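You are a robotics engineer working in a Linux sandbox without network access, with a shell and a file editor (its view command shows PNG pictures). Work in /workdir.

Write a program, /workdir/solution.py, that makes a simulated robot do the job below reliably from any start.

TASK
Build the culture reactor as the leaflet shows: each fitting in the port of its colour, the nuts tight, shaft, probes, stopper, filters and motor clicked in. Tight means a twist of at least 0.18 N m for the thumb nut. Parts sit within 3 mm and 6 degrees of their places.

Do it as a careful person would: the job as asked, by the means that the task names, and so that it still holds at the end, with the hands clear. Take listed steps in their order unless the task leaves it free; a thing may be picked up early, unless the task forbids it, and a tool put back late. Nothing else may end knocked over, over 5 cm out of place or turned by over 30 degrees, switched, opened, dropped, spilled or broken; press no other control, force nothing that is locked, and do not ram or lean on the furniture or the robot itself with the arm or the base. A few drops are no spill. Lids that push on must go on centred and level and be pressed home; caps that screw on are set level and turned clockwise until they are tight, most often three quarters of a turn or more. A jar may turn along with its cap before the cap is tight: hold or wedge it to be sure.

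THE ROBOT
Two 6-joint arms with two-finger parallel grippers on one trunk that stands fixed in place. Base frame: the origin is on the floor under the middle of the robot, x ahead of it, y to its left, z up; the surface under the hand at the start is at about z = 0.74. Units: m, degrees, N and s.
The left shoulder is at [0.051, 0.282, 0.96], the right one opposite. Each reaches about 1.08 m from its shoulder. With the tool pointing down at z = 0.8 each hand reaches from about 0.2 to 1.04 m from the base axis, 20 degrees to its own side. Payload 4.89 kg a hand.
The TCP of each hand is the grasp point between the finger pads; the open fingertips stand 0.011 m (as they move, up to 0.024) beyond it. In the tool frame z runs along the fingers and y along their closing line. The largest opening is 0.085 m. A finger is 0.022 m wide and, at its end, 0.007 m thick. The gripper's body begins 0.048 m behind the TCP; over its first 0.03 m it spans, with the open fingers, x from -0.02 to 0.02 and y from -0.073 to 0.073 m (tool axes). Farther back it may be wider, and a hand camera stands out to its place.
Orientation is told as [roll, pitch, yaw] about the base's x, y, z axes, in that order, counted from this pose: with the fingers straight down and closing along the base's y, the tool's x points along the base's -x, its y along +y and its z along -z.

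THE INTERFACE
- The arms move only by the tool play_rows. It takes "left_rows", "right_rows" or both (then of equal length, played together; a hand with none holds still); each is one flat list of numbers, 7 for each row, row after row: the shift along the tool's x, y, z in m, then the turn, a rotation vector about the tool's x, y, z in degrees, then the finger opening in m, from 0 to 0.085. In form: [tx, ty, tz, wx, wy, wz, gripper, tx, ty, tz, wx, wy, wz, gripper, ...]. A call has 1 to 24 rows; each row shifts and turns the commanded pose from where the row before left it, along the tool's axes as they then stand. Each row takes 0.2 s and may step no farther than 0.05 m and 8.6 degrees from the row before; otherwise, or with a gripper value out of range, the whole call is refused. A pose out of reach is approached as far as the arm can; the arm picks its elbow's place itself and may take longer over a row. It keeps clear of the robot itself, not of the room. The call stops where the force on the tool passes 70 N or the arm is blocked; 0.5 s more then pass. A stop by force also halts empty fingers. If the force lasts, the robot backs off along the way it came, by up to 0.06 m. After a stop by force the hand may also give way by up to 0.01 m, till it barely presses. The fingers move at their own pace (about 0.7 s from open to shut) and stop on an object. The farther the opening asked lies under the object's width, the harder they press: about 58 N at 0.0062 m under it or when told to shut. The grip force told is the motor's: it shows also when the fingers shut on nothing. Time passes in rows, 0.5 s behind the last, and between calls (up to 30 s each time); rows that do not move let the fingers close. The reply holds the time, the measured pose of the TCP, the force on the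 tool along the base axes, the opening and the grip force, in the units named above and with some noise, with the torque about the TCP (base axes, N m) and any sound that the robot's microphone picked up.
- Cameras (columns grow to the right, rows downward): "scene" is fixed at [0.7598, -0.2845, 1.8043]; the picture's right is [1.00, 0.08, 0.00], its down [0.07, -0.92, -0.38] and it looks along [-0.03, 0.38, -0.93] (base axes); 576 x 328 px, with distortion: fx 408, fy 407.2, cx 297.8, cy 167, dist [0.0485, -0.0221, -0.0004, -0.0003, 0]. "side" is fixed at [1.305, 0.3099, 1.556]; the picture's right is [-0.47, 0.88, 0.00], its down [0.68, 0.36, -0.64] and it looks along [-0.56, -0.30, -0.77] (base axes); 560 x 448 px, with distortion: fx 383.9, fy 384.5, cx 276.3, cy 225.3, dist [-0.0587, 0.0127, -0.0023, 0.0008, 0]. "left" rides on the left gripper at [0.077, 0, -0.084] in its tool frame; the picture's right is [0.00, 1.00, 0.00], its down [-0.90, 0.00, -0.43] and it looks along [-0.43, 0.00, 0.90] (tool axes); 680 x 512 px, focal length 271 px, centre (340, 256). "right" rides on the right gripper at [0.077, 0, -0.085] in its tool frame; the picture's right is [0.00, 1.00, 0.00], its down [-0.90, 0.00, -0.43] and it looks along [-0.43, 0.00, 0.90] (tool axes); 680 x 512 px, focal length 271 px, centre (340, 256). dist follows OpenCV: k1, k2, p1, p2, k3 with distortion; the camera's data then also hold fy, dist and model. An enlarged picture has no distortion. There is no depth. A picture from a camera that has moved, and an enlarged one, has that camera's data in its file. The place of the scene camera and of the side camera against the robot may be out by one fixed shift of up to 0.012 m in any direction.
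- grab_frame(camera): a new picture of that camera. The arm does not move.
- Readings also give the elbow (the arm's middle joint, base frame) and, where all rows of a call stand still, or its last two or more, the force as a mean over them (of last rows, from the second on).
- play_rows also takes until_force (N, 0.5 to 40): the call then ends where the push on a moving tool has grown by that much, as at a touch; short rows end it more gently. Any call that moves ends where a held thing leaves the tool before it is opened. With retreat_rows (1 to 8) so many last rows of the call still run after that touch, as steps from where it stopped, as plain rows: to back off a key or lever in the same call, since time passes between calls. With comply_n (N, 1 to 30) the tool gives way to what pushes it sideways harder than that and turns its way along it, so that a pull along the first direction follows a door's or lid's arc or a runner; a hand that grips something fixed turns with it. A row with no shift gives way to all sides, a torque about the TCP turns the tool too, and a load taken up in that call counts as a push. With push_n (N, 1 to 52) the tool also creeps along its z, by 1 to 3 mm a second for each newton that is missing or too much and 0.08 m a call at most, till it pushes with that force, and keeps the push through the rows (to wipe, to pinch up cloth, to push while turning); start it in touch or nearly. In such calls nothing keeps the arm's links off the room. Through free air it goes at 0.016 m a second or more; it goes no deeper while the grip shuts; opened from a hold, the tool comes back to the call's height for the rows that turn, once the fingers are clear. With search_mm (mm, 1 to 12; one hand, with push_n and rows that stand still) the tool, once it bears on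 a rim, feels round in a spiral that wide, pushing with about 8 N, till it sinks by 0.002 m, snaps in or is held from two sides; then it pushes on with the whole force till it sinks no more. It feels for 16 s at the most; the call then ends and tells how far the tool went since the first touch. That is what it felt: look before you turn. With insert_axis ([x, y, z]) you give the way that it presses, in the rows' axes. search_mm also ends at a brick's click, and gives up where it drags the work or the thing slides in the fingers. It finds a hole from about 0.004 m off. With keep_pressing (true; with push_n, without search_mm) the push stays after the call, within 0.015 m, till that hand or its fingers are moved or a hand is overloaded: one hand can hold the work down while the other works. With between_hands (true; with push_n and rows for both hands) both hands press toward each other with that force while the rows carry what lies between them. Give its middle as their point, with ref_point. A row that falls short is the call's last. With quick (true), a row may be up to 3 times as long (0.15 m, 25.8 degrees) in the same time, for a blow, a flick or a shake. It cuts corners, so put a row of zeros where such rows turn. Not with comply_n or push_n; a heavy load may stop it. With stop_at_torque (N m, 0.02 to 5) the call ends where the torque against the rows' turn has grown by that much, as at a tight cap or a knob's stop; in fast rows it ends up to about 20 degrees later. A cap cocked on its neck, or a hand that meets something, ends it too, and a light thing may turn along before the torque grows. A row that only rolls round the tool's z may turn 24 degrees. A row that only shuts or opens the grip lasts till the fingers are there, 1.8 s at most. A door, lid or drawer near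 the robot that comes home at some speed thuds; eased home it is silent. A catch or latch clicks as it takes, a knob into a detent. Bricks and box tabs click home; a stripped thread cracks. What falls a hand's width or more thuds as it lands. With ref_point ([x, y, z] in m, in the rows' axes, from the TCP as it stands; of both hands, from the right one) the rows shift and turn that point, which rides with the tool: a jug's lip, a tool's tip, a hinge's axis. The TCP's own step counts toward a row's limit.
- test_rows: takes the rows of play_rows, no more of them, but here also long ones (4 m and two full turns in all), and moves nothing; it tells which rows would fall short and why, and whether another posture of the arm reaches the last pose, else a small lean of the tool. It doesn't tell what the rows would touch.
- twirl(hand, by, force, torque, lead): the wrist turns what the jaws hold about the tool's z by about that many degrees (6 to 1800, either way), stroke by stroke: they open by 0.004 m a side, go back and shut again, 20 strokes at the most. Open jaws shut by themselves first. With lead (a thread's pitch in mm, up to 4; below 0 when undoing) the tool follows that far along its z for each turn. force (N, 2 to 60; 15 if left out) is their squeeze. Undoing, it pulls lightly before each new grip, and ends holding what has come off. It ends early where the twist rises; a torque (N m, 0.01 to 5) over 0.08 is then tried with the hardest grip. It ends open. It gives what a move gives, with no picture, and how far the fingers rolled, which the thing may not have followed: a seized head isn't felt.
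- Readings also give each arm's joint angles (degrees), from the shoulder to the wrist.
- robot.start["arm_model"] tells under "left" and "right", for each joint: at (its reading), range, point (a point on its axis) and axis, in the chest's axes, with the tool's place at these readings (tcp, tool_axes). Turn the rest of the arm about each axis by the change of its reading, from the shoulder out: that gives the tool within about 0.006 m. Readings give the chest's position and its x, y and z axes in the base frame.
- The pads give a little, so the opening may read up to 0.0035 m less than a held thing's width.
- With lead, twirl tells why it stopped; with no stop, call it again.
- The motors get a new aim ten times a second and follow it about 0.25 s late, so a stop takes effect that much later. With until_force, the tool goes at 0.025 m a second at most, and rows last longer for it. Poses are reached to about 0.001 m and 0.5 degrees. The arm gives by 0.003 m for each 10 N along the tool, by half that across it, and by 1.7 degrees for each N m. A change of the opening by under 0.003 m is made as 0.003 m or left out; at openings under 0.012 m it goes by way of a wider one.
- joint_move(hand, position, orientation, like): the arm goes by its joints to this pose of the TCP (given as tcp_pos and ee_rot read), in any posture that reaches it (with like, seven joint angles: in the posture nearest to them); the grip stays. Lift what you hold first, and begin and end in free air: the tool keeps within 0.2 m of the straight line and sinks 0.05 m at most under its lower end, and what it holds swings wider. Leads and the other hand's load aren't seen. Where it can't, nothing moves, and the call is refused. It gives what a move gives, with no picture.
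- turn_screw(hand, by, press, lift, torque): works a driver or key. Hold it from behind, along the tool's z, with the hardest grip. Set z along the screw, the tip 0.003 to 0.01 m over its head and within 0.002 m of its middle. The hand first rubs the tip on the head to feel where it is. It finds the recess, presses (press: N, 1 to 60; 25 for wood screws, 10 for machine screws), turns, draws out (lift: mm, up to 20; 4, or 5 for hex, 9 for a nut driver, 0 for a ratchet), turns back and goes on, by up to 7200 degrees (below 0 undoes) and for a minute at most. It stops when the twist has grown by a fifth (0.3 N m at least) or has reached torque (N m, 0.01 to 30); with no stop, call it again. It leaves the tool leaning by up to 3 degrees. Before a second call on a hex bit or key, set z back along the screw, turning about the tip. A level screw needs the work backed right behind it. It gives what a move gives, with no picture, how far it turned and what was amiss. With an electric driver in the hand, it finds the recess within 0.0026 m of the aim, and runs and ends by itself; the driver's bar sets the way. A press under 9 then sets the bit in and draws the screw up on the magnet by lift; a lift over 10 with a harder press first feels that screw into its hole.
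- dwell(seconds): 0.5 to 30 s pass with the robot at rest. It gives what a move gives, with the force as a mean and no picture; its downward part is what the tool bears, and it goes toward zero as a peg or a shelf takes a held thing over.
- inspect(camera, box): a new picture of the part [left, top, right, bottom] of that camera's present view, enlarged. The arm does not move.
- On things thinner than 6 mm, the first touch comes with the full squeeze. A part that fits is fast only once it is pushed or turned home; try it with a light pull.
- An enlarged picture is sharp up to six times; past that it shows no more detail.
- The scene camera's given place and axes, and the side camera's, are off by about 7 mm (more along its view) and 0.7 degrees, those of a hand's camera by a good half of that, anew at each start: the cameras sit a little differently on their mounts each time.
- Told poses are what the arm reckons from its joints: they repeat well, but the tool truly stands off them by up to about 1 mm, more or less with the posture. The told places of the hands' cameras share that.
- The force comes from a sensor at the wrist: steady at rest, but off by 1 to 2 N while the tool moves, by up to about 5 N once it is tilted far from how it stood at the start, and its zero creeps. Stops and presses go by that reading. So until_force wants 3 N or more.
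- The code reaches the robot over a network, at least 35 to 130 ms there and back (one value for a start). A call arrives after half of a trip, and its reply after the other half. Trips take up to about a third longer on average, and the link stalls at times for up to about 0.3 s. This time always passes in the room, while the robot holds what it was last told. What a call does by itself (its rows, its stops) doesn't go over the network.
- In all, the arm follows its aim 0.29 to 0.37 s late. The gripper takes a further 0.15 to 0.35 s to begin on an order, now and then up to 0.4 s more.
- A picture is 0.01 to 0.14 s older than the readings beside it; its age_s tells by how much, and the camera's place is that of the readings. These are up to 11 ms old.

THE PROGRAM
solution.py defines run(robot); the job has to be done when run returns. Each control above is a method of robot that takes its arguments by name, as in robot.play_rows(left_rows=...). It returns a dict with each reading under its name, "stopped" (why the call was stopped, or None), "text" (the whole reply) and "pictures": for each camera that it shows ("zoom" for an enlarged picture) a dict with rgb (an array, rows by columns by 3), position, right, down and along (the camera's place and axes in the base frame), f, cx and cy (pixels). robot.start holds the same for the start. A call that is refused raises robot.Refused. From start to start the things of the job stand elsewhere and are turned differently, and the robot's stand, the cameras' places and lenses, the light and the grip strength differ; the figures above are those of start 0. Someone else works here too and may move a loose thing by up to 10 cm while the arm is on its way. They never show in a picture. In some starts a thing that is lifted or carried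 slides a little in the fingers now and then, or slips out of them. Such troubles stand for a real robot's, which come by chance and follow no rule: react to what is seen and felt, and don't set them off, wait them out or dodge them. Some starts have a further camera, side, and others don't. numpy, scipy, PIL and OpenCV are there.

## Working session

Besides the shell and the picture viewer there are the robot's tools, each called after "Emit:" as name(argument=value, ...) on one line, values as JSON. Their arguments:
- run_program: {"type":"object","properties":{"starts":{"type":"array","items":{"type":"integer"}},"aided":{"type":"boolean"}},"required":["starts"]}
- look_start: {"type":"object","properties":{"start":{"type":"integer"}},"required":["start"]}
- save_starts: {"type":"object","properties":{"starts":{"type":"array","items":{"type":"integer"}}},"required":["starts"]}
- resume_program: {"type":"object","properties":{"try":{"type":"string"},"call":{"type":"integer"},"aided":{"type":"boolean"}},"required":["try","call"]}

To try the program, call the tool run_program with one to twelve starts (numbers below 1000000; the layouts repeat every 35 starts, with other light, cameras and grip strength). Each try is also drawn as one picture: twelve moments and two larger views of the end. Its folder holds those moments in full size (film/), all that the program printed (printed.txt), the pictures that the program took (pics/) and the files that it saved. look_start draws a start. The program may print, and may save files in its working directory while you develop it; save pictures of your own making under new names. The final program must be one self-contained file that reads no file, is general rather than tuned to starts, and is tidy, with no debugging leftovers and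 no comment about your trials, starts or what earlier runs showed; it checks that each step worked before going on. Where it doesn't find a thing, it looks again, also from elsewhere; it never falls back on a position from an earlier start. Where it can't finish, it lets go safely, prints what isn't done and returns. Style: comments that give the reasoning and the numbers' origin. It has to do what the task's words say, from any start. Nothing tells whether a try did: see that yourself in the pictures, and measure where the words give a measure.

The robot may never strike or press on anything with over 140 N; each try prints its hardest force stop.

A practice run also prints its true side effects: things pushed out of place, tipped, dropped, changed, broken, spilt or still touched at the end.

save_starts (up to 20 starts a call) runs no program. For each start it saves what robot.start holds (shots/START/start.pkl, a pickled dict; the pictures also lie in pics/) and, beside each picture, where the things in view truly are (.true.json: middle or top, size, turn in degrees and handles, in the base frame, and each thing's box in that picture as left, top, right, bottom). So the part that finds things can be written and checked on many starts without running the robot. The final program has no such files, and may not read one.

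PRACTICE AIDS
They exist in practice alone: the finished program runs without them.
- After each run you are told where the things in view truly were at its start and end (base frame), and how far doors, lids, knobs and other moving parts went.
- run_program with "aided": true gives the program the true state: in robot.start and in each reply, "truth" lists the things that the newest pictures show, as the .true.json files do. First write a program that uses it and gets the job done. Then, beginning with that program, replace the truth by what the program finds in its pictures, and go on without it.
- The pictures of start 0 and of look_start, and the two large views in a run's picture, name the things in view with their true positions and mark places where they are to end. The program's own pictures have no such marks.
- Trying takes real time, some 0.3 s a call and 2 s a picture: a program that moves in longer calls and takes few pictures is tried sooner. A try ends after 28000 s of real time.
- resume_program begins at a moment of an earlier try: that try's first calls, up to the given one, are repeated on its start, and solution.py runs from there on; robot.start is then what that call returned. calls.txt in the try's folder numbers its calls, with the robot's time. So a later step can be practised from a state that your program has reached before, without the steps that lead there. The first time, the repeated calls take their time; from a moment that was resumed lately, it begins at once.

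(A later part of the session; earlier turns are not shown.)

```bash
cd /workdir/dev; cat p3_vision.py p4_arm.py
```

```text
from p2_world import *


# ---------------------------------------------------------------- pictures

# Colours as (log R/G, log B/G), read from pictures of the kit; light and cameras shift them by up to about 0.2.
COLOURS = {'red': (1.2, -0.1), 'blue': (-0.75, 0.7), 'yellow': (0.17, -1.25), 'green': (-0.95, -0.75),
           'orange': (0.63, -0.7), 'gasket': (0.8, -0.42), 'black': (0.0, 0.0)}


def sample(image, uv):
    """Values between pixels; 0 outside the picture."""
    flat = uv.reshape(-1, 2).astype(np.float32)
    rows = np.resize(flat, (len(flat) // 1024 + 1, 1024, 2))  # OpenCV takes no very long single row
    values = cv2.remap(image, rows, None, cv2.INTER_LINEAR).reshape(-1, *image.shape[2:])
    return values[:len(flat)].reshape(*uv.shape[:-1], *image.shape[2:])


def slopes(image):
    return cv2.Scharr(image, -1, 1, 0, scale=1 / 32), cv2.Scharr(image, -1, 0, 1, scale=1 / 32)


def edge_grain(image, noise):
    """Edge strength (0 to 1) times the cosine and the sine of twice the edge normal's direction, and the strength
    itself. In the first two, edges that run any way at random average to 0."""
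    gx, gy = slopes(image)
    xx, yy, xy = (cv2.transform(product, np.ones((1, 3))) for product in (gx * gx, gy * gy, gx * gy))
    return cv2.merge([value / (xx + yy + np.float32(noise)) for value in (xx - yy, 2 * xy, xx + yy)])


class View:
    """One picture of a hand camera, with the hand as it stood."""

    def __init__(self, picture, arm):
        u, _, vt = np.linalg.svd(np.stack([picture['right'], picture['down'], picture['along']], 1))
        self.told, self.arm = pose(picture['position'], u @ vt), arm
        self.f, self.centre = picture['f'], np.array([picture['cx'], picture['cy']])
        self.rgb, self.size = picture['rgb'], np.array(picture['rgb'].shape[1::-1])
        self.hand = Thing('hand', hand_shape(round(arm.opening / MM)), arm.at)
        self.grains = {}

    @property
    def T(self):
        return self.told @ self.arm.camera_fix

    def project(self, points):
        seen = apply(inverse(self.T), points)
        return seen[..., :2] / np.maximum(seen[..., 2:], 0.01) * self.f + self.centre

    def inside(self, uv, border=0):
        return ((uv > border) & (uv < self.size - 1 - border)).all(-1)

    def pixel(self, point):
        """The size of a pixel at that point."""
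        return max(apply(inverse(self.T), point)[2], 0.05) / self.f

    def image(self):
        """The root of the brightness, whose noise is much the same in light and shade."""
        return cv2.GaussianBlur(np.sqrt(self.rgb.astype(np.float32) + 4), (0, 0), 0.8)

    def blurred(self, sigma):
        return cv2.GaussianBlur(self.image, (0, 0), sigma)

    def chroma(self):
        logs = np.log(cv2.GaussianBlur(self.rgb, (0, 0), 1).astype(np.float32) + 8)
        return logs[..., [0, 2]] - logs[..., [1]]

    def grain(self, level):
        """The edges at 1 / 2^level of the picture's size, and the slope that counts as half an edge."""
        if level not in self.grains:
            image = self.image
            for _ in range(level):
                image = cv2.pyrDown(image)
            gx, gy = slopes(image)
            noise = max(8 * np.median((gx * gx + gy * gy)[::4, ::4].sum(2)), 0.02)
            self.grains[level] = cv2.GaussianBlur(edge_grain(image, noise), (0, 0), 0.7), math.sqrt(noise)
        return self.grains[level]

    def unhidden(self, points, things):
        eye, free = self.T[:3, 3], np.ones(len(points), bool)
        middle = points.mean(0)
        spread, way = np.linalg.norm(points - middle, axis=1).max(), unit(middle - eye)
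        for thing in [self.hand, *things]:
            if np.linalg.norm(np.cross(thing.middle - eye, way)) < thing.shape.ball[1] + spread:
                back = inverse(thing.T)
                slack = -1.5 * MM if thing is self.hand else 0.25 * MM
                free &= ~thing.shape.hides(apply(back, points), apply(back, eye), slack)
        return free

    def outline(self, thing, others, gap):
        """The thing's visible edge points, where they show, and the edges' normals there."""
        points, ways = thing.shape.outline(apply(inverse(thing.T), self.T[:3, 3]), gap)
        points, ways = apply(thing.T, points), ways @ thing.T[:3, :3].T
        uv = self.project(points)
        along = (self.project(points + 0.1 * MM * ways) - uv) * self.pixel(thing.middle) / (0.1 * MM)
        keep = self.inside(uv, 3) & (np.linalg.norm(along, axis=1) > 0.25) & self.unhidden(points, [thing, *others])
        return points[keep], uv[keep], unit(along[keep][:, ::-1] * [1, -1])


def agreement(thing, views, others, shifts=np.zeros((1, 3)), tolerance=0.4 * MM):
    """For each shift of the thing: the share of its visible outline that runs along edges in the pictures,
    within about the tolerance. Also gives that outline's length."""
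    total, count = np.zeros(len(shifts)), 0
    gap = max(thing.shape.ball[1] / 9, 1.5 * MM)
    for view in views:
        points, _, normals = view.outline(thing, others, gap)
        if len(points):
            level = int(np.clip(round(math.log2(tolerance / view.pixel(thing.middle))), 0, 4))
            grain = sample(view.grain(level)[0], view.project(points + shifts[:, None]) / 2 ** level)
            nx, ny = normals.T
            total += grain[..., 0] @ (nx * nx - ny * ny) + grain[..., 1] @ (2 * nx * ny)
            count += len(points)
    return total / max(count, 12), count * gap / max(len(views), 1)


def shift_grid(reach, step, first=(1, 0, 0), second=(0, 1, 0)):
    k = np.arange(-math.ceil(reach / step), math.ceil(reach / step) + 1) * step
    a, b = np.meshgrid(k, k)
    near = np.hypot(a, b) < reach + step / 2
    return a[near][:, None] * first + b[near][:, None] * second


def best_poses(thing, poses, views, others, shifts, tolerance):
    """Each pose with the shift that suits it best; the best of them come first."""
    trials = []
    for T in poses:
        scores = agreement(thing.moved(T), views, others, shifts, tolerance)[0]
        trials.append((scores.max(), shifted(T, shifts[scores.argmax()])))
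    return [T for _, T in sorted(trials, key=lambda trial: -trial[0])]


def edge_offsets(view, uv, normals, reach):
    """How many pixels along each normal the nearest good edge lies, and its weight."""
    steps = np.arange(-math.ceil(reach) - 2, math.ceil(reach) + 2.1, 0.5)
    profile = sample(view.image, uv[:, None] + steps[:, None] * normals[:, None])
    slope = np.linalg.norm(profile[:, 2:] - profile[:, :-2], axis=2)
    steps, noise = steps[1:-1], view.grain(0)[1]
    peak = (slope[:, 1:-1] >= slope[:, :-2]) & (slope[:, 1:-1] >= slope[:, 2:])
    strength = slope[:, 1:-1] ** 2 / (slope[:, 1:-1] ** 2 + (2 * noise) ** 2) * peak
    k, i = (strength * np.exp(-0.5 * (steps[1:-1] / reach) ** 2)).argmax(1), np.arange(len(uv))
    a, b, c = slope[i, k], slope[i, k + 1], slope[i, k + 2]
    offset = steps[k + 1] + 0.25 * (a - c) / np.minimum(a - 2 * b + c, -1e-6)
    return offset, strength[i, k] * view.inside(uv, reach + 2)


def refine(freedoms, views, others, reaches, arms=()):
    """Moves things, and the cameras of the given arms on their mounts, till outlines lie on edges.
    `freedoms` gives for each thing a 6 x n matrix: the shifts and turns (about its middle) that it may make,
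    each as large as it is likely to be. `reaches` are the distances over which edges are sought, in turn."""
    # The cameras are out by "a good half" of 7 mm and 0.7 degrees, says the robot's description.
    mount = np.diag([4 * MM] * 3 + [math.radians(0.4)] * 3)
    blocks = {**freedoms, **{arm: mount for arm in arms}}
    ends = np.cumsum([0] + [m.shape[1] for m in blocks.values()])
    place = {key: slice(a, b) for key, a, b in zip(blocks, ends, ends[1:])}
    gone = np.zeros(ends[-1])
    for reach in reaches:
        rows, offsets, weights = [], [], []
        for view, thing in itertools.product(views, freedoms):
            rest = [t for t in [*others, *freedoms] if t is not thing]
            points, uv, normals = view.outline(thing, rest, max(thing.shape.ball[1] / 25, 0.7 * MM))
            if len(points) < 6:
                continue
            pixel = view.pixel(thing.middle)
            offset, weight = edge_offsets(view, uv, normals, max(reach / pixel, 1.5))
            seen = apply(inverse(view.T), points)
            pull = np.c_[normals, -(normals * seen[:, :2]).sum(1) / seen[:, 2]] * view.f * pixel / seen[:, 2:]
            row = np.zeros((len(points), ends[-1]))
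            if view.arm in arms:
                row[:, place[view.arm]] = -np.c_[pull, np.cross(seen, pull)] @ mount
            pull = pull @ view.T[:3, :3].T
            row[:, place[thing]] = np.c_[pull, np.cross(points - thing.middle, pull)] @ freedoms[thing]
            # Neighbouring points err alike, so all of one outline count as some 25 of 0.12 mm or 0.4 pixels.
            error = max(0.12 * MM, 0.4 * pixel)
            rows.append(row / error)
            offsets.append(offset * pixel / error)
            weights.append(np.c_[weight * min(1, 25 / len(points)), 0 * weight + max(reach / error / 3, 1)])
        if not rows:
            return
        J, e, (weight, scale) = np.concatenate(rows), np.concatenate(offsets), np.concatenate(weights).T
        step = np.zeros(ends[-1])
        for _ in range(6):
            w = weight / (1 + ((e - J @ step) / scale) ** 2)
            step = np.linalg.solve(J.T @ (w[:, None] * J) + np.eye(len(step)), J.T @ (w * e) - gone)
        gone += step
        for key, matrix in blocks.items():
            change = matrix @ step[place[key]]
            change = pose(change[:3], Rotation.from_rotvec(change[3:]).as_matrix())
            if key in freedoms:
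                key.T = pose(key.middle) @ change @ pose(-key.middle) @ key.T
            else:
                key.camera_fix = key.camera_fix @ change


def freedom(across, up=0.0, yaw=0.0, tilt=0.0):
    """The freedom of a thing that rests on something level."""
    return np.diag([across, across, up, *np.radians([tilt, tilt, yaw])])
from p3_vision import *


# ---------------------------------------------------------------- one arm

class Trouble(Exception):
    """A step went wrong; it can be tried again after a new look."""


OPEN = 0.085
CAMERA = pose((0.077, 0, -0.084), np.array([[0, -0.903, -0.43], [1, 0, 0], [0, -0.43, 0.903]]))  # in the tool
PICTURE, FOCAL = np.array([680, 512]), 271
CRUISE = 1.12  # TCP height that passes over everything; the leaflet, the tallest thing, ends at 1.0
TIGHT, ROOMY = 3 * MM, 15 * MM  # room to keep when going straight up or down, and when travelling


def viewpoint(point, yaw, lean, off, distance):
    """The hand's pose from which the camera sees the point at that distance, `off` degrees from the tool's z
    toward the fingers."""
    axes = hand_axes(yaw, lean)
    ray = axes @ turn((0, 1, 0), -off) @ UP
    return pose(point - distance * ray - axes @ CAMERA[:3, 3], axes)


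class Arm:
    def __init__(self, robot, side, world):
        self.robot, self.side, self.world = robot, side, world
        self.sign = 1 if side == 'left' else -1
        self.linkage = Linkage((0.06, 0.42 * self.sign, 0.96))  # the first joint, from robot.start["arm_model"]
        self.home = pose((0.32, 0.55 * self.sign, 1.15), hand_axes(0))  # out of the other arm's way
        self.camera_fix = np.eye(4)
        self.held, self.hold = None, None  # the part in the fingers and its pose in the tool's frame
        self.heard = ''
        self.read(robot.start)
        self.aim, self.grip = self.at, min(self.opening, OPEN)  # what the arm was last told

    def read(self, reply):
        axes = Rotation.from_euler('xyz', reply[self.side + '_ee_rot'], degrees=True).as_matrix() @ FINGERS_DOWN
        self.at = pose(reply[self.side + '_tcp_pos'], axes)
        self.force, self.torque = (np.array(reply[f'{self.side}_wrist_{what}']) for what in ('force', 'torque'))
        self.opening = reply[self.side + '_opening']
        self.heard += ' '.join(text for text in reply.get('text', '').split('\n') if 'heard' in text)
        if self.held:
            self.held.T = self.at @ self.hold
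        return reply

    # ---- moving

    def play(self, path=(), grip=None, still=0, step=0.04, degrees=8.2, **options):
        """Runs through the poses in rows of at most that step and turn. Gives the reason of an early stop."""
        self.grip = self.grip if grip is None else float(np.clip(grip, 0, OPEN))
        fine = [T for A, B in zip([self.aim, *path], path) for T in line(A, B, step / 4, degrees / 4)]
        rows, stopped = [], None
        for T, following in itertools.zip_longest(fine, fine[1:]):
            farther = np.full(6, np.inf) if following is None else motion(self.aim, following)
            if np.linalg.norm(farther[:3]) > step or np.linalg.norm(farther[3:]) > degrees:
                rows.append([*motion(self.aim, T), self.grip])
                self.aim = T
        rows += [[0] * 6 + [self.grip]] * still
        for k in range(0, len(rows), 24):
            flat = [round(float(value), 7) for row in rows[k:k + 24] for value in row]
            stopped = self.read(self.robot.play_rows(**{self.side + '_rows': flat}, **options))['stopped']
            if stopped:
                break
        if stopped or 'push_n' in options:
            self.aim = self.at
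        if self.held and self.opening < self.held.kind.width - 4 * MM:
            name, self.held.lost, self.held = self.held.name, True, None
            raise Trouble(f'the {name} slipped out of the fingers')
        return stopped

    def move(self, path=(), **options):
        stopped = self.play(path, **options)
        if stopped:
            raise Trouble(stopped)

    def steer(self, T, **options):
        """Goes straight to a pose near by, allowing for how far the arm now stands off its aim: sag and the
        joints' play, which change little while it keeps going the same way."""
        allowed = pose(T[:3, 3] + self.aim[:3, 3] - self.at[:3, 3], self.aim[:3, :3] @ self.at[:3, :3].T @ T[:3, :3])
        return self.play([allowed], **options)

    def room(self, path, opening, ignore=()):
        """For each pose, how far the hand, its load and the wrist stay from everything else."""
        ignore = [*ignore, self.held]
        elbow, fore, first, second = self.linkage.chain(self.linkage.joints(path)[0])[0]
        # Forearm and wrist are tubes 80 mm across, whose caps stand out a little beyond the joints.
        tubes = [(fore, elbow, (0.1, 0.2, 0.3, 0.45, 0.6)), (fore, first, (-0.15, 0.25, 0.65)),
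                 (first, second, (-0.15, 0.3, 0.7, 1.15)), (second, path[:, :3, 3], (-0.08,))]
        balls = np.stack([a + k * (b - a) for a, b, shares in tubes for k in shares], 1)
        room = self.world.clearance(balls, ignore, 0.07).min(1) - 0.05
        return np.minimum(room, self.world.room(hand_shape(round(opening / MM)), path, ignore))

    def laden_room(self, path, opening):
        if not self.held:
            return self.room(path, opening)
        return np.minimum(self.room(path, self.opening), self.world.room(self.held.shape, path @ self.hold, [self.held]))

    def climb(self, T, z):
        """The poses from T up to that height, drawing back toward the shoulder only as far as the reach demands."""
        path = [T]
        for _ in range(math.ceil((z - T[2, 3]) / 0.01)):
            back = unit((self.linkage.foot - path[-1][:3, 3]) * (1, 1, 0))
            steps = np.array([shifted(path[-1], 0.01 * UP + k * back) for k in np.arange(0, 0.03, 0.002)])
            reached = self.linkage.joints(steps)[1]
            if not reached.any():
                break
            path.append(steps[reached.argmax()])

    def go(self, T, grip=None):
        """Goes up, across and down to the pose, as low as leaves room. The grip changes on the way across."""
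        grip = self.grip if grip is None else grip
        top = max(self.aim[2, 3], T[2, 3])
        for z in (0, top, top + 0.04, top + 0.09, max(top + 0.14, CRUISE), CRUISE + 0.13):
            up, down = self.climb(self.aim, z), self.climb(T, z)
            across = self.linkage.sweep(up[-1], down[-1])
            if self.laden_room(across[::-2], max(grip, self.grip)).min() < ROOMY:
                continue
            rooms = self.laden_room(up[::2], self.grip), self.laden_room(down[::2], grip)
            if all(room.min() > min(TIGHT, room[0] - 1 * MM) for room in rooms):
                self.move(up[1:], step=0.03)
                self.move(across, grip=grip)
                self.move(down[-2::-1], step=0.03)
                return
        raise Trouble('there is no clear way for the hand')

    def rise(self, by):
        self.move(self.climb(self.aim, self.aim[2, 3] + by)[1:], step=0.02)

    def park(self):
        if np.abs(self.aim - self.home).max() > 0.01:
            self.go(self.home)

    # ---- looking

    def picture(self, box):
        reply = self.robot.inspect(camera=self.side, box=[int(round(edge)) for edge in box])
        return View(reply['pictures']['zoom'], self)

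    def look(self, point, radius):
        """An enlarged picture that holds a ball of that radius round the point. It is taken once the arm is at
        rest, since a picture is older than the readings that tell the camera's place."""
        self.move(still=1)
        seen = apply(inverse(self.at @ CAMERA @ self.camera_fix), point)
        slant = np.linalg.norm(seen) / seen[2]  # things look stretched toward the picture's border
        half = PICTURE / 2 * np.clip(radius * FOCAL * slant / seen[2] / (PICTURE[1] / 2), 1 / 6, 1)
        middle = np.clip(seen[:2] / seen[2] * FOCAL + PICTURE / 2, half, PICTURE - half)
        return self.picture([*(middle - half), *(middle + half)])

    def sees(self, path, point, ignore):
        """From which of the poses the camera has a free line to the point."""
        eyes = (path @ CAMERA)[:, :3, 3]
        sight = point + unit(eyes - point)[:, None] * np.arange(0.012, 0.15, 0.006)[:, None]
        return self.world.clearance(sight, [*ignore, self.held], 0.01).min(1) > 3 * MM

    def peer(self, thing, point, radius, distance, yaw=None, slant=10):
        """Goes to where the camera sees the point from about that distance, yaw and slant, and takes a picture."""
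        yaw = bearing(-self.aim[:3, 0]) if yaw is None else yaw
        choices = np.array(list(itertools.product(range(0, 360, 15), (-20, 0, 20, 35), (0, 10, 25), (1, 1.4, 2))))
        poses = np.array([viewpoint(point, y, lean, off, distance * far) for y, lean, off, far in choices])
        y, lean, off, far = choices.T
        cost = np.abs(wrap(y - yaw)) / 6 + np.abs(lean) + np.abs(lean + off - slant) + 50 * far
        cost += 100 * ~self.sees(poses, point, [thing])
        order = [k for k in np.argsort(cost) if self.linkage.joints(poses[k])[1][0]]
        for k in order[:200]:
            if self.laden_room(poses[k:k + 1], self.grip)[0] > ROOMY:
                self.go(poses[k])
                return self.look(point, radius)
        raise Trouble(f'the camera cannot be brought to the {thing.name}')
```

```bash
cd /workdir/dev; cat p5_survey.py
```

```text
from p4_arm import *


# ---------------------------------------------------------------- finding things on the bench

class Plan:
    """Several pictures laid over each other as seen from above. Only what lies at the chosen height coincides."""
    CELL = 3 * MM

    def __init__(self, views, low=(0.15, -0.65), high=(1.4, 0.7)):
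        self.views, self.low = views, np.array(low[:2])
        self.size = tuple(int(n) for n in (np.array(high[:2]) - self.low) / self.CELL)
        self.chromas, self.layers = [view.chroma() for view in views], {}

    def laid(self, images, z):
        """The images, one for each view, on the level z, and where each of them reaches."""
        maps, masks = [], []
        for view, image in zip(self.views, images):
            lens = np.array([[view.f, 0, view.centre[0]], [0, view.f, view.centre[1]], [0, 0, 1]])
            level = np.array([[self.CELL, 0, self.low[0]], [0, self.CELL, self.low[1]], [0, 0, z], [0, 0, 1]])
            H = lens @ inverse(view.T)[:3] @ level
            ahead = np.add.outer(H[2, 1] * np.arange(self.size[1]), H[2, 0] * np.arange(self.size[0])) + H[2, 2] > 0
            both = cv2.warpPerspective(np.dstack([image, np.ones(image.shape[:2], np.float32)]), H, self.size,
                                       flags=cv2.INTER_LINEAR | cv2.WARP_INVERSE_MAP)
            maps.append(both[..., :-1])
            masks.append((both[..., -1:] > 0.99) & ahead[..., None])
        return np.array(maps), np.array(masks)

    def mean(self, images, z):
        maps, masks = self.laid(images, z)
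        return (maps * masks).sum(0) / np.maximum(masks.sum(0), min(2, len(maps))).astype(np.float32)

    def colour(self, name, z):
        """How much each place looks like that colour; 'bench' is any bluish, 'other' any other colour."""
        if (name, z) not in self.layers:
            if name in COLOURS:
                images = [np.exp(-((c - np.float32(COLOURS[name])) ** 2).sum(2) / 0.18) for c in self.chromas]
            else:
                blues = [c[..., 1] - c[..., 0] for c in self.chromas]  # the bench fills over a quarter of the pictures
                least = np.percentile([blue[::8, ::8] for blue in blues], 80) - 0.15
                images = [((blue > least) == (name == 'bench')).astype(np.float32) for blue in blues]
            self.layers[name, z] = self.mean([cv2.GaussianBlur(i, (0, 0), 1.5) for i in images], z)[..., 0]
        return self.layers[name, z]

    def grain(self, z):
        """As View.grain, for edges that lie on that level."""
        if z not in self.layers:
            maps, masks = self.laid([view.blurred(0.9) for view in self.views], z)
            total, count = 0, 0
            for image, mask in zip(maps, masks):
                mask = cv2.erode(mask.astype(np.uint8), np.ones((3, 3)))[..., None]
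                total, count = total + edge_grain(image, 0.05) * mask, count + mask
            self.layers[z] = cv2.GaussianBlur(total / np.maximum(count, 2).astype(np.float32), (0, 0), 0.7)
        return self.layers[z]

    def cell(self, point):
        return (np.asarray(point)[..., :2] - self.low) / self.CELL

    def point(self, cell):
        return np.asarray(cell) * self.CELL + self.low

    def hunt(self, marks, yaws, allowed):
        """The best place and turn for a pattern. `marks(yaw)` lists its (map, offset, weight)."""
        x, y, w, h = cv2.boundingRect(allowed.astype(np.uint8))
        best = -np.inf, None
        for yaw in yaws:
            score = np.zeros((h, w), np.float32)
            for layer, offset, weight in marks(yaw):
                middle = np.array([x + (w - 1) / 2, y + (h - 1) / 2]) + np.round(offset[:2] / self.CELL)
                cv2.scaleAdd(cv2.getRectSubPix(layer, (w, h), middle), weight, score, score)
            _, top, _, (u, v) = cv2.minMaxLoc(score, allowed[y:y + h, x:x + w].astype(np.uint8))
            if top > best[0]:
                best = top, standing(*self.point((x + u, y + v)), yaw=yaw)
        return best

    def hunt_colours(self, spots, yaws, allowed):
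        def marks(yaw):
            return [(self.colour(colour, round(TABLE + p[2], 3)), turn(UP, yaw) @ p, 1 / len(spots)) for p, colour in spots]
        return self.hunt(marks, yaws, allowed)

    def hunt_outline(self, corners, z, yaws, allowed):
        """As above, for a polygon of edges on one level."""
        grain = cv2.split(self.grain(z))
        sides = list(zip(corners, np.roll(corners, -1, 0)))
        points = [(a + (b - a) * k, bearing(b - a) + 90) for a, b in sides
                  for k in np.linspace(0.1, 0.9, round(np.linalg.norm(b - a) / 0.012))]

        def marks(yaw):
            return [(grain[k], turn(UP, yaw)[:2, :2] @ p, heading(2 * (normal + yaw))[k] / len(points))
                    for p, normal in points for k in (0, 1)]
        return self.hunt(marks, yaws, allowed)

    def area(self, polygon, grown=0.0):
        mask = np.zeros(self.size[::-1], np.uint8)
        cv2.fillConvexPoly(mask, cv2.convexHull(np.round(self.cell(polygon)).astype(np.int32)), 1)
        if grown > 0:
            return cv2.distanceTransform(1 - mask, cv2.DIST_L2, 3) * self.CELL <= grown
        return cv2.distanceTransform(mask, cv2.DIST_L2, 3) * self.CELL > -grown

    def bench(self):
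        """The corners of the rectangle round the large bluish patches."""
        blue = cv2.morphologyEx((self.colour('bench', TABLE) > 0.6).astype(np.uint8), cv2.MORPH_OPEN, np.ones((7, 7)))
        patches, _ = cv2.findContours(blue, cv2.RETR_EXTERNAL, cv2.CHAIN_APPROX_SIMPLE)
        least = max(map(cv2.contourArea, patches)) / 12
        return self.point(cv2.boxPoints(cv2.minAreaRect(np.concatenate([p for p in patches if cv2.contourArea(p) > least]))))

    def clutter(self, known, allowed):
        """Places with edges that the known things do not account for, strongest first."""
        images = []
        for view in self.views:
            free = np.ones(view.rgb.shape[:2], np.uint8)
            hand = [apply(view.hand.T, piece) for piece in view.hand.shape.pieces]
            for points in hand + [apply(thing.T, thing.shape.skin) for thing in known]:
                points = points[apply(inverse(view.T), points)[:, 2] > 0.03]
                if len(points):
                    cv2.fillConvexPoly(free, cv2.convexHull(view.project(points).astype(np.int32)), 0)
            free = cv2.erode(free, np.ones((11, 11))).astype(np.float32)
            detail = ((view.blurred(0.6) - view.blurred(2.4)) ** 2).sum(2)  # shadows are too soft to show in this
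            images.append(np.dstack([free * detail / (detail + 0.1 + 10 * np.median(detail[::4, ::4])), free]))
        maps, masks = self.laid([cv2.GaussianBlur(image, (0, 0), 1.2) for image in images], TABLE + 0.012)
        edges, seen = cv2.split(cv2.GaussianBlur((maps * masks).sum(0), (0, 0), 8 * MM / self.CELL))
        density = edges / np.maximum(seen, min(1.5, len(maps)))
        floor = np.median(density[allowed & (seen > 0.5)]) if (allowed & (seen > 0.5)).any() else 0
        peaks = (density == cv2.dilate(density, np.ones((11, 11)))) & (density > floor + 0.2) & allowed
        v, u = np.nonzero(peaks)
        order = np.argsort(-density[v, u])
        return [self.point((u[k], v[k])) for k in order]


def rectangle(length, width):
    return np.array([(-1, -1), (1, -1), (1, 1), (-1, 1)]) * [length * MM / 2, width * MM / 2]


def leaflet_spots():
    """Paper along the sheet's lower edge, bench before it and beside its ends."""
    along = np.linspace(-0.2, 0.2, 11)
    spots = [((x, 0.008, 0), 'other') for x in along] + [((x, -0.008, 0), 'bench') for x in along]
    for x, y in itertools.product((-1, 1), (0.02, 0.06, 0.1, 0.14)):
        spots += [((x * 0.2, y, 0), 'other'), ((x * 0.22, y, 0), 'bench')]
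    return [(np.array(p), colour) for p, colour in spots]


def find_big_things(views, world):
    """Finds the bench and all the large things on it. Gives them with their agreements."""
    plan = Plan(views)
    world.bench = plan.bench()
    free, found = plan.area(world.bench, -0.03), []

    def take(name, shape, T, yaws=(-4, 0, 4), reach=6 * MM):
        thing = Thing(name, shape, T)
        near = [view for view in views if view.inside(view.project(thing.middle))]
        thing.T = best_poses(thing, spins(T, yaws), near, found, shift_grid(reach, 2 * MM), 2 * MM)[0]
        found.append(thing)
        free[plan.area(apply(thing.T, shape.skin), 0.01)] = False

    base, plate, rack = base_shape(), plate_shape(), rack_shape()
    take('base', base, plan.hunt_colours(base.spots, [0], free)[1], range(0, 360, 5), 2 * MM)
    coloured = [spot for spot in plate.spots if spot[1] != 'black']
    take('head plate', plate, plan.hunt_colours(coloured, range(0, 360, 8), free)[1])
    take('rack', rack, plan.hunt_colours(rack.spots, range(0, 360, 5), free)[1])
    side = bearing(world.bench[1] - world.bench[0])
    squarely = [side + quarter + skew for quarter in (0, 90, 180, 270) for skew in (-6, -3, 0, 3, 6)]
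    take('leaflet', leaflet_shape(), plan.hunt_colours(leaflet_spots(), squarely, free)[1], (-1.5, 0, 1.5), 12 * MM)
    top = TABLE + HOLDER_TOP * MM
    take('holder', holder_shape(), plan.hunt_outline(rectangle(124, 40), top, range(0, 180, 4), free)[1], (-2, 0, 2, 178, 180, 182))
    arms = list({view.arm for view in views})
    refine({thing: freedom(5 * MM, yaw=3) for thing in found}, views, [], (6 * MM, 4 * MM, 2.5 * MM, 1.5 * MM, 1 * MM), arms)
    rack = found[2]
    for name, at in RACK.items():
        found.append(Thing(name, KINDS[name].shape, rack.T @ pose(np.array([*at, RACK_FLOOR]) * MM)))
        found[-1].carrier = rack
    return found


def resting_poses(kind, usual=True, step=15):
    """The part's poses on the bench at the origin: as the kit is laid out, or any way it may fall."""
    poses = []
    for rest in kind.rests:
        tilt = angle(rest[:3, 2], UP)
        if not usual or abs(tilt - kind.tilt) < 5:
            period = 360 if 5 < tilt < 175 else kind.period or step
            poses += [standing(0, 0, yaw=yaw) @ rest for yaw in range(0, period, step)]
    return poses


def nearest_views(views, point, others, count):
    """The views that show the point best."""
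    def shows(view):
        return view.inside(view.project(point), 0.025 / view.pixel(point)) and view.unhidden(point[None], others)[0]
    return sorted(filter(shows, views), key=lambda view: angle(view.T[:3, 3] - point, UP))[:count]


def fit_part(name, poses, views, others, reach):
    """The part in the best of the poses, shifted by up to `reach`, and how much speaks for it: the length of
    its outline, times what its agreement has over that of a wrong part on the same spot."""
    model, trials = Thing(name, KINDS[name].shape, poses[0]), []
    for T in best_poses(model, poses, views, others, shift_grid(reach, 1.5 * MM), 1.2 * MM)[:len(poses) // 8 + 1]:
        thing = model.moved(T)
        refine({thing: freedom(2 * MM, yaw=6)}, views, others, (2 * MM, 1 * MM))
        score, length = agreement(thing, views, others, tolerance=0.6 * MM)
        trials.append((thing, (score[0] - 0.25) * math.sqrt(length)))
    return max(trials, key=lambda trial: trial[1])


def find_small_parts(wanted, views, known, allowed, usual=True):
    """Looks for parts of the wanted names on the allowed part of the bench, and in the holder. Those that fit
    best are taken first, so that the hub of an impeller is not taken for the sleeve."""
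    plan, trials = Plan(views), []
    for point in plan.clutter(known, plan.area(allowed, -0.012))[:30]:
        near = nearest_views(views, np.array([*point, TABLE + 0.012]), known, 3)
        for name in set(wanted):
            poses = [shifted(T, (*point, 0)) for T in resting_poses(KINDS[name], usual)]
            trials.append(fit_part(name, poses, near, known, max(16 * MM, KINDS[name].length / 2)))
    for holder in (thing for thing in known if thing.name == 'holder' and 'filter' in wanted):
        for x, _ in HOLDER_HOLES:
            T = holder.T @ pose(np.array([x, 0, HOLDER_TOP - 10]) * MM)  # on its cone, 10 mm from its end
            trials.append(fit_part('filter', [T], nearest_views(views, T[:3, 3] + 0.03 * UP, known, 3), known, 3 * MM))
    wanted, found = list(wanted), []
    for thing, gain in sorted(trials, key=lambda trial: -trial[1]):
        apart = all(other.shape.distance(apply(inverse(other.T), thing.middle[None]), 0.01)[0] > 8 * MM for other in found)
        if gain > 0.03 and thing.name in wanted and apart:
            wanted.remove(thing.name)
            found.append(thing)
            thing.gain = gain  # dev
    return found
```

```bash
cd /workdir/dev; cat p6_hand.py
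```

```text
from p5_survey import *


# ---------------------------------------------------------------- handling one part

PAD = 11 * MM  # half a finger's width
ALL_ROUND = range(0, 360, 10)
LEANS = (0, 12, 22, 30, 38, 45, 52, 60, 75, 90, 105, 120)  # between the fingers and the part's axis
SLACK, RELEASE = 9 * MM, 7 * MM  # how much wider than the part the fingers are when they come and when they leave
FINE = (1.2 * MM, 0.6 * MM, 0.3 * MM)  # distances over which edges are sought in close pictures
PRESENT = 0.3  # least agreement of a part that is really there; a bare bench gives about 0.1


class Seat:
    """Where a part belongs: its pose in the host's frame (no host: the bench), how far it slides in, and how
    far short of the end the hand lets go of it."""

    def __init__(self, host, local, depth=0, short=0):
        self.host, self.local, self.depth, self.short = host, local, depth * MM, short * MM

    @property
    def T(self):
        return self.host.T @ self.local if self.host else self.local

    @property
    def mouth(self):
        return self.T[:3, 3] + self.depth * UP


def upright(thing):
    return angle(thing.T[:3, 2], UP) < 25


def grasps(thing, steepest):
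    """Poses of the hand in the part's frame, those most nearly along its axis first."""
    for lean, low in itertools.product([a for a in LEANS if a <= steepest], thing.kind.lows):
        sin, cos = math.sin(math.radians(lean)), abs(math.cos(math.radians(lean)))
        # How far the pads' leading corner passes the axis. On a lying part it has to stay off the bench, and
        # a shallow grasp lets the hand roll toward one finger.
        passes = [PAD * cos + 12 * MM * sin]
        if not upright(thing):
            passes = [min(passes[0], apply(thing.T, (0, 0, low))[2] - TABLE - 2 * MM), 2.5 * MM]
        for beyond, axes in itertools.product(passes, [hand_axes(180, -lean), hand_axes(0, lean)][:2 if lean else 1]):
            yield pose((beyond - PAD * cos, 0, low + PAD * sin) - tip_length(thing.kind.width) * axes[:, 2], axes)


class Hand(Arm):
    def stances(self, frames, grasp, opening, rise, thing, point=None):
        """Those of the part's frames in which the hand can take up the grasp and rise from it, best first:
        with more room, a free sight of the point, and less turning of the wrist."""
        poses = frames @ grasp
        joints, able = self.linkage.joints(poses)
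        able &= self.linkage.joints(raised(poses, rise))[1] & (poses[:, 2, 2] < -0.45)
        if not able.any():
            return []
        frames, poses, joints = frames[able], poses[able], joints[able]
        room = self.room(poses, opening, [thing])
        merit = np.minimum(room, 8 * MM) - 0.5 * MM * np.abs(joints[:, 5] - self.linkage.joints(self.aim)[0][0, 5])
        merit -= 1 * MM * (np.abs(joints[:, 5]) > 2.7) + 1 * MM * (joints[:, 2] < 0.35)  # near the joints' ends
        if point is not None:
            merit += 3 * MM * self.sees(raised(poses, rise), point, [thing])
        return [frames[k] for k in np.argsort(-merit) if room[k] > TIGHT]

    def takes(self, thing, steepest=LEANS[-1]):
        """The grasps in which the hand can take the part from where it is."""
        frames = spins(thing.T, ALL_ROUND if upright(thing) else (0, -8, 8, -15, 15, -22, 22, -30, 30))
        rise = 0.125 if thing.name in RACK and upright(thing) else 0.04  # out of the rack and over its neighbours
        for grasp in grasps(thing, steepest):
            starts = self.stances(frames, grasp, thing.kind.width + SLACK, rise, thing, thing.middle)
            for frame in starts[:None if thing.kind.keyed else 1]:
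                yield inverse(thing.T) @ frame @ grasp

    def puts(self, thing, grasp, seat):
        """The part's frames at the seat in which the hand can let go of it, best first."""
        frames = spins(raised(seat.T, seat.short), [0] if thing.kind.keyed else ALL_ROUND)
        return self.stances(frames, grasp, thing.kind.width + RELEASE, seat.depth - seat.short + 0.03, thing, seat.mouth)

    def plan(self, thing, seat, steepest):
        """A grasp that serves both where the part is and at the seat, or None."""
        return next((grasp for grasp in self.takes(thing, steepest) if self.puts(thing, grasp, seat)), None)

    def fit(self, thing, views):
        """Fits a part that rests somewhere to close pictures. It may lean a little where it stands in a hole."""
        others = self.world.apart_from(thing)
        refine({thing: freedom(2 * MM, 0.5 * MM, 3, 2 if thing.T[2, 3] > TABLE + 2 * MM and upright(thing) else 0)},
               views, others, FINE)
        score = agreement(thing, views[-1:], others)[0][0]
        log('fit', thing.name, mm(thing.middle), 'tilt %.1f' % angle(thing.T[:3, 2], UP), 'agree %.2f' % score, (thing, views[-1]))  # dev
        return score

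    def examine(self, thing):
        """Measures the part from above, and gives the picture. Raises Trouble if it is no longer there."""
        view = self.peer(thing, thing.middle, thing.shape.ball[1] + 14 * MM, 0.16 + thing.shape.ball[1])
        period = thing.kind.period if upright(thing) else 360
        yaws = (-4, 0, 4) if thing.kind.keyed else range(0, period or 1, 15)
        poses = [pose(thing.middle, turn(UP, yaw)) @ pose(-thing.middle) @ thing.T for yaw in yaws]
        before, thing.T = thing.T, fit_part(thing.name, poses, [view], self.world.apart_from(thing), 12 * MM)[0].T
        if self.fit(thing, [view]) < PRESENT:
            thing.T, thing.lost = before, True
            raise Trouble(f'the {thing.name} is not where it was')
        return view

    def pick(self, thing, grasp, view):
        kind = thing.kind
        self.go(raised(thing.T @ grasp, 0.04), grip=kind.width + SLACK)
        self.fit(thing, [view, self.look(thing.middle, thing.shape.ball[1] + 6 * MM)])
        for height in (12 * MM, 0):
            if self.steer(raised(thing.T @ grasp, height), until_force=7):
                self.rise(0.04)
                raise Trouble(f'the fingers met something on their way to the {thing.name}')
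        self.move(grip=0, still=2)
        log('grip', mm(self.opening), dm(thing.T @ grasp, self.at), self.force)  # dev
        if abs(self.opening - kind.width + 1 * MM) > 2 * MM:
            self.move(grip=kind.width + SLACK, still=1)
            self.rise(0.04)
            raise Trouble(f'the fingers did not close on the {thing.name} as they should')
        # The pads centre the part between them and lay its axis along their faces.
        hold = inverse(self.at) @ thing.T
        square = Rotation.align_vectors([hold[:3, 2] * (1, 0, 1)], [hold[:3, 2]])[0].as_matrix()
        touched = (0, 0, kind.lows[0] + 8 * MM)
        rotation = square @ hold[:3, :3]
        self.hold = pose(apply(hold, touched) * (1, 0, 1) - rotation @ touched, rotation)
        self.held, thing.carrier = thing, None
        self.rise(0.045)

    def study_hold(self):
        """Measures how the part sits in the fingers. One picture leaves its distance from the camera open, so
        the part is taken to be near where it was gripped, unless it has plainly slid or swung."""
        thing, others = self.held, self.world.apart_from(self.held)
        view = self.look(thing.middle, thing.shape.ball[1] + 8 * MM)
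        tcp, (x, y, z) = self.at[:3, 3], self.at[:3, :3].T

        def fitted(T, slide, swing):
            trial = thing.moved(T)
            turns = np.radians([0.7 * x, swing * y, 1.5 * z])
            columns = [[*shift, 0, 0, 0] for shift in (0.5 * MM * x, 0.3 * MM * y, 0.3 * MM * z, slide * UP)]
            columns += [[*np.cross(w, trial.middle - tcp), *w] for w in turns]
            refine({trial: np.array(columns).T}, [view], others, FINE)
            return agreement(trial, [view], others)[0][0], trial.T
        score, T = fitted(thing.T, 0.3 * MM, 1.5)
        swung = [pose(tcp, turn(y, a)) @ pose(-tcp) @ thing.T for a in range(-24, 25, 4)]
        slid = best_poses(thing, swung, [view], others, np.arange(-16, 4, 0.5)[:, None] * MM * UP, 0.6 * MM)[0]
        other_score, other = fitted(slid, 2 * MM, 3)
        log('hold', '%.2f' % score, dm(thing.T, T), 'slid %.2f' % other_score, dm(thing.T, other), (thing.moved(T), view))  # dev
        self.hold = inverse(self.at) @ (other if other_score > score + 0.12 else T)
        thing.T = self.at @ self.hold

    def sight(self, seat):
        """Corrects the host's place by what shows round the mouth of the seat, from the posture in which the
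        part goes in; the arm's own errors are then the same in the picture and in the move."""
        host = seat.host.moved(seat.host.T)
        view = self.look(seat.mouth, max(0.028, 1.3 * self.held.shape.box[1, 0]))
        others = self.world.apart_from(seat.host)
        refine({host: freedom(1.5 * MM, 0.3 * MM, 0.3)}, [view], others, (2 * MM, *FINE))
        score = agreement(host, [view], others)[0][0]
        log('sight', host.name, dm(seat.host.T, host.T), 'agree %.2f' % score, (host, view))  # dev
        self.world.move(seat.host, host.T)

    def place(self, seat):
        """Takes the held part to the seat and slides it in as far as a light push goes."""
        thing = self.held
        frames = self.puts(thing, inverse(self.hold), seat)
        if not frames:
            raise Trouble(f'the {thing.name} cannot be put in as it is held')
        spin = inverse(raised(seat.T, seat.short)) @ frames[0]

        def above(height):
            return raised(seat.T @ spin @ inverse(self.hold), height)
        self.go(above(seat.depth + 0.03))
        self.study_hold()
        if seat.host:
            self.sight(seat)
        self.heard = ''
        for height in (seat.depth + 12 * MM, seat.depth + 3 * MM, seat.short - 2.5 * MM):
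            stopped = self.steer(above(height), until_force=6)
            log('  down', mm(height), dm(above(0), self.at), self.force, stopped, self.heard)  # dev
            if stopped:
                break
        if seat.host and thing.T[2, 3] - seat.T[2, 3] > seat.short + 4 * MM:
            stopped = self.push(8, search_mm=3.5)
            log('  SEARCH', dm(above(0), self.at), self.force, stopped, self.heard)  # dev
        if thing.T[2, 3] - seat.T[2, 3] > seat.short + 4 * MM:
            self.rise(seat.depth + 0.03 - (thing.T[2, 3] - seat.T[2, 3]))
            raise Trouble(f'the {thing.name} did not go in')
        return spin

    def push(self, newtons, **options):
        down = [float(value) for value in -self.aim[2, :3]]
        return self.play(still=8, push_n=newtons, insert_axis=down, **options)

    def release(self, seat, spin):
        thing, self.held = self.held, None
        self.move(grip=thing.kind.width + RELEASE, still=1)
        thing.T, thing.carrier = seat.T @ spin, seat.host

    def clicked(self):
        return 'snap' in self.heard or 'click' in self.heard

    def press(self, thing):
        """Presses on the part's top with shut fingertips, harder each time, till it clicks. Push fits take up
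        to 45 N by the task's description."""
        grasp = pose((0, 0, thing.kind.length + tip_length(0)), FINGERS_DOWN)
        frames = self.stances(spins(thing.T, ALL_ROUND), grasp, 0, 0.02, thing)
        if not frames:
            raise Trouble(f'the top of the {thing.name} cannot be reached')
        top = frames[0] @ grasp
        self.go(raised(top, 0.02), grip=0)
        self.steer(raised(top, 8 * MM), still=2)
        self.steer(raised(top, -3 * MM), until_force=5)
        log('  touch', dm(top, self.at), self.force, self.heard)  # dev
        for newtons in (20, 35, 50):
            if not self.clicked():
                stopped = self.push(newtons)
                log('  press', newtons, dm(top, self.at), self.force, stopped, self.heard)  # dev
        self.aim = self.at
        self.move([raised(top, 0.03)], step=0.01)

    def offset_from(self, seat, thing, view):
        """How far above its seat the picture shows the part, and how well it agrees there."""
        others = self.world.apart_from(thing)
        shifts = np.arange(-3 * MM, seat.depth + 2 * MM, 0.5 * MM)[:, None] * UP
        poses = spins(thing.T, range(0, thing.kind.period % 360 or 1, 10))
        seen = thing.moved(best_poses(thing, poses, [view], others, shifts, 0.6 * MM)[0])
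        refine({seen: freedom(0.3 * MM, 2 * MM, 2, 0.5)}, [view], others, FINE)
        score = agreement(seen, [view], others)[0][0]
        log('confirm', thing.name, mm(seen.T[:3, 3] - seat.T[:3, 3]), 'agree %.2f' % score, (seen, view))  # dev
        return seen.T[2, 3] - seat.T[2, 3], score

    def tighten(self, nut):
        """Screws the nut down in strokes of the wrist, with the tool's axis on the stud."""
        grasp = pose((0, 0, 7 * MM + tip_length(nut.kind.width)), FINGERS_DOWN)
        opening = nut.kind.width + 8 * MM
        start = nut.T @ grasp
        roll = math.degrees(self.linkage.joints(start)[0][0, 5])
        sweep = spins(start, roll + np.arange(-156, 157, 12))  # clockwise, from one end of the joint to the other
        clear = self.linkage.joints(sweep)[1] & (self.room(sweep, opening, [nut, nut.carrier]) > TIGHT)
        runs = [list(run) for free, run in itertools.groupby(range(len(sweep)), lambda k: clear[k]) if free]
        sweep = sweep[max(runs, key=len, default=[])]
        if len(sweep) < 5:
            raise Trouble('there is no room to turn the thumb nut')
        self.go(raised(sweep[0], 0.025), grip=opening)
        self.steer(raised(sweep[0], 8 * MM))
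        self.steer(sweep[0], until_force=7)
        stroke = 12 * (len(sweep) - 1)
        sweep = spins(self.aim, range(0, stroke + 1, 12))
        for _ in range(math.ceil(9 * 360 / stroke)):  # the thread is 6 turns long
            self.move(grip=0, still=1)
            stopped = self.play(sweep[1:], degrees=23.9, stop_at_torque=0.1)
            log('  stroke', mm(self.opening), dm(nut.T @ grasp, self.at)[0], self.force, self.torque, stopped)  # dev
            if stopped:
                break
            self.move(grip=opening, still=1)
            self.move(sweep[-2::-1], degrees=23.9)
        reply = self.read(self.robot.twirl(hand=self.side, by=90, force=40, torque=0.33))
        log('  twirl', self.torque, reply['text'])  # dev
        self.aim, self.grip = self.at, opening
        self.move(still=1)
        self.rise(0.04)
        return 'torque' in (reply['stopped'] or '')

    def drag(self, base, shift):
        """Slides the base over the bench by its vessel's wall."""
        wall = (VESSEL_OUTSIDE + VESSEL_INSIDE) / 2 * MM
        opening, choices = 22 * MM, []
        for yaw in (90, -90):
            grasp = pose((wall, 0, VESSEL_TOP * MM), hand_axes(yaw))
            for frame in self.stances(spins(base.T, ALL_ROUND), grasp, opening, 0.04, None):
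                if self.stances(shifted(frame, shift)[None], grasp, opening, 0.04, base):
                    choices.append(((frame[:3, 0] @ unit(shift)), frame @ grasp))
        if not choices:
            raise Trouble('the base cannot be gripped')
        T = max(choices, key=lambda choice: choice[0])[1]  # pulled by its leading side, it does not swing round
        self.go(raised(T, 0.04), grip=opening)
        self.steer(raised(T, 0.026))
        if self.steer(T, until_force=7):
            self.rise(0.04)
            raise Trouble('the fingers met something on their way to the base')
        self.move(grip=0, still=2)
        before = self.at[:3, 3]
        stopped = self.play([shifted(self.aim, shift)], step=0.005, until_force=35)
        log('drag', mm(shift), mm(self.at[:3, 3] - before), mm(self.opening), self.force, stopped)  # dev
        self.world.move(base, shifted(base.T, (self.at[:3, 3] - before) * (1, 1, 0)))
        self.aim = self.at
        self.move(grip=opening, still=3)
        self.rise(0.04)
```

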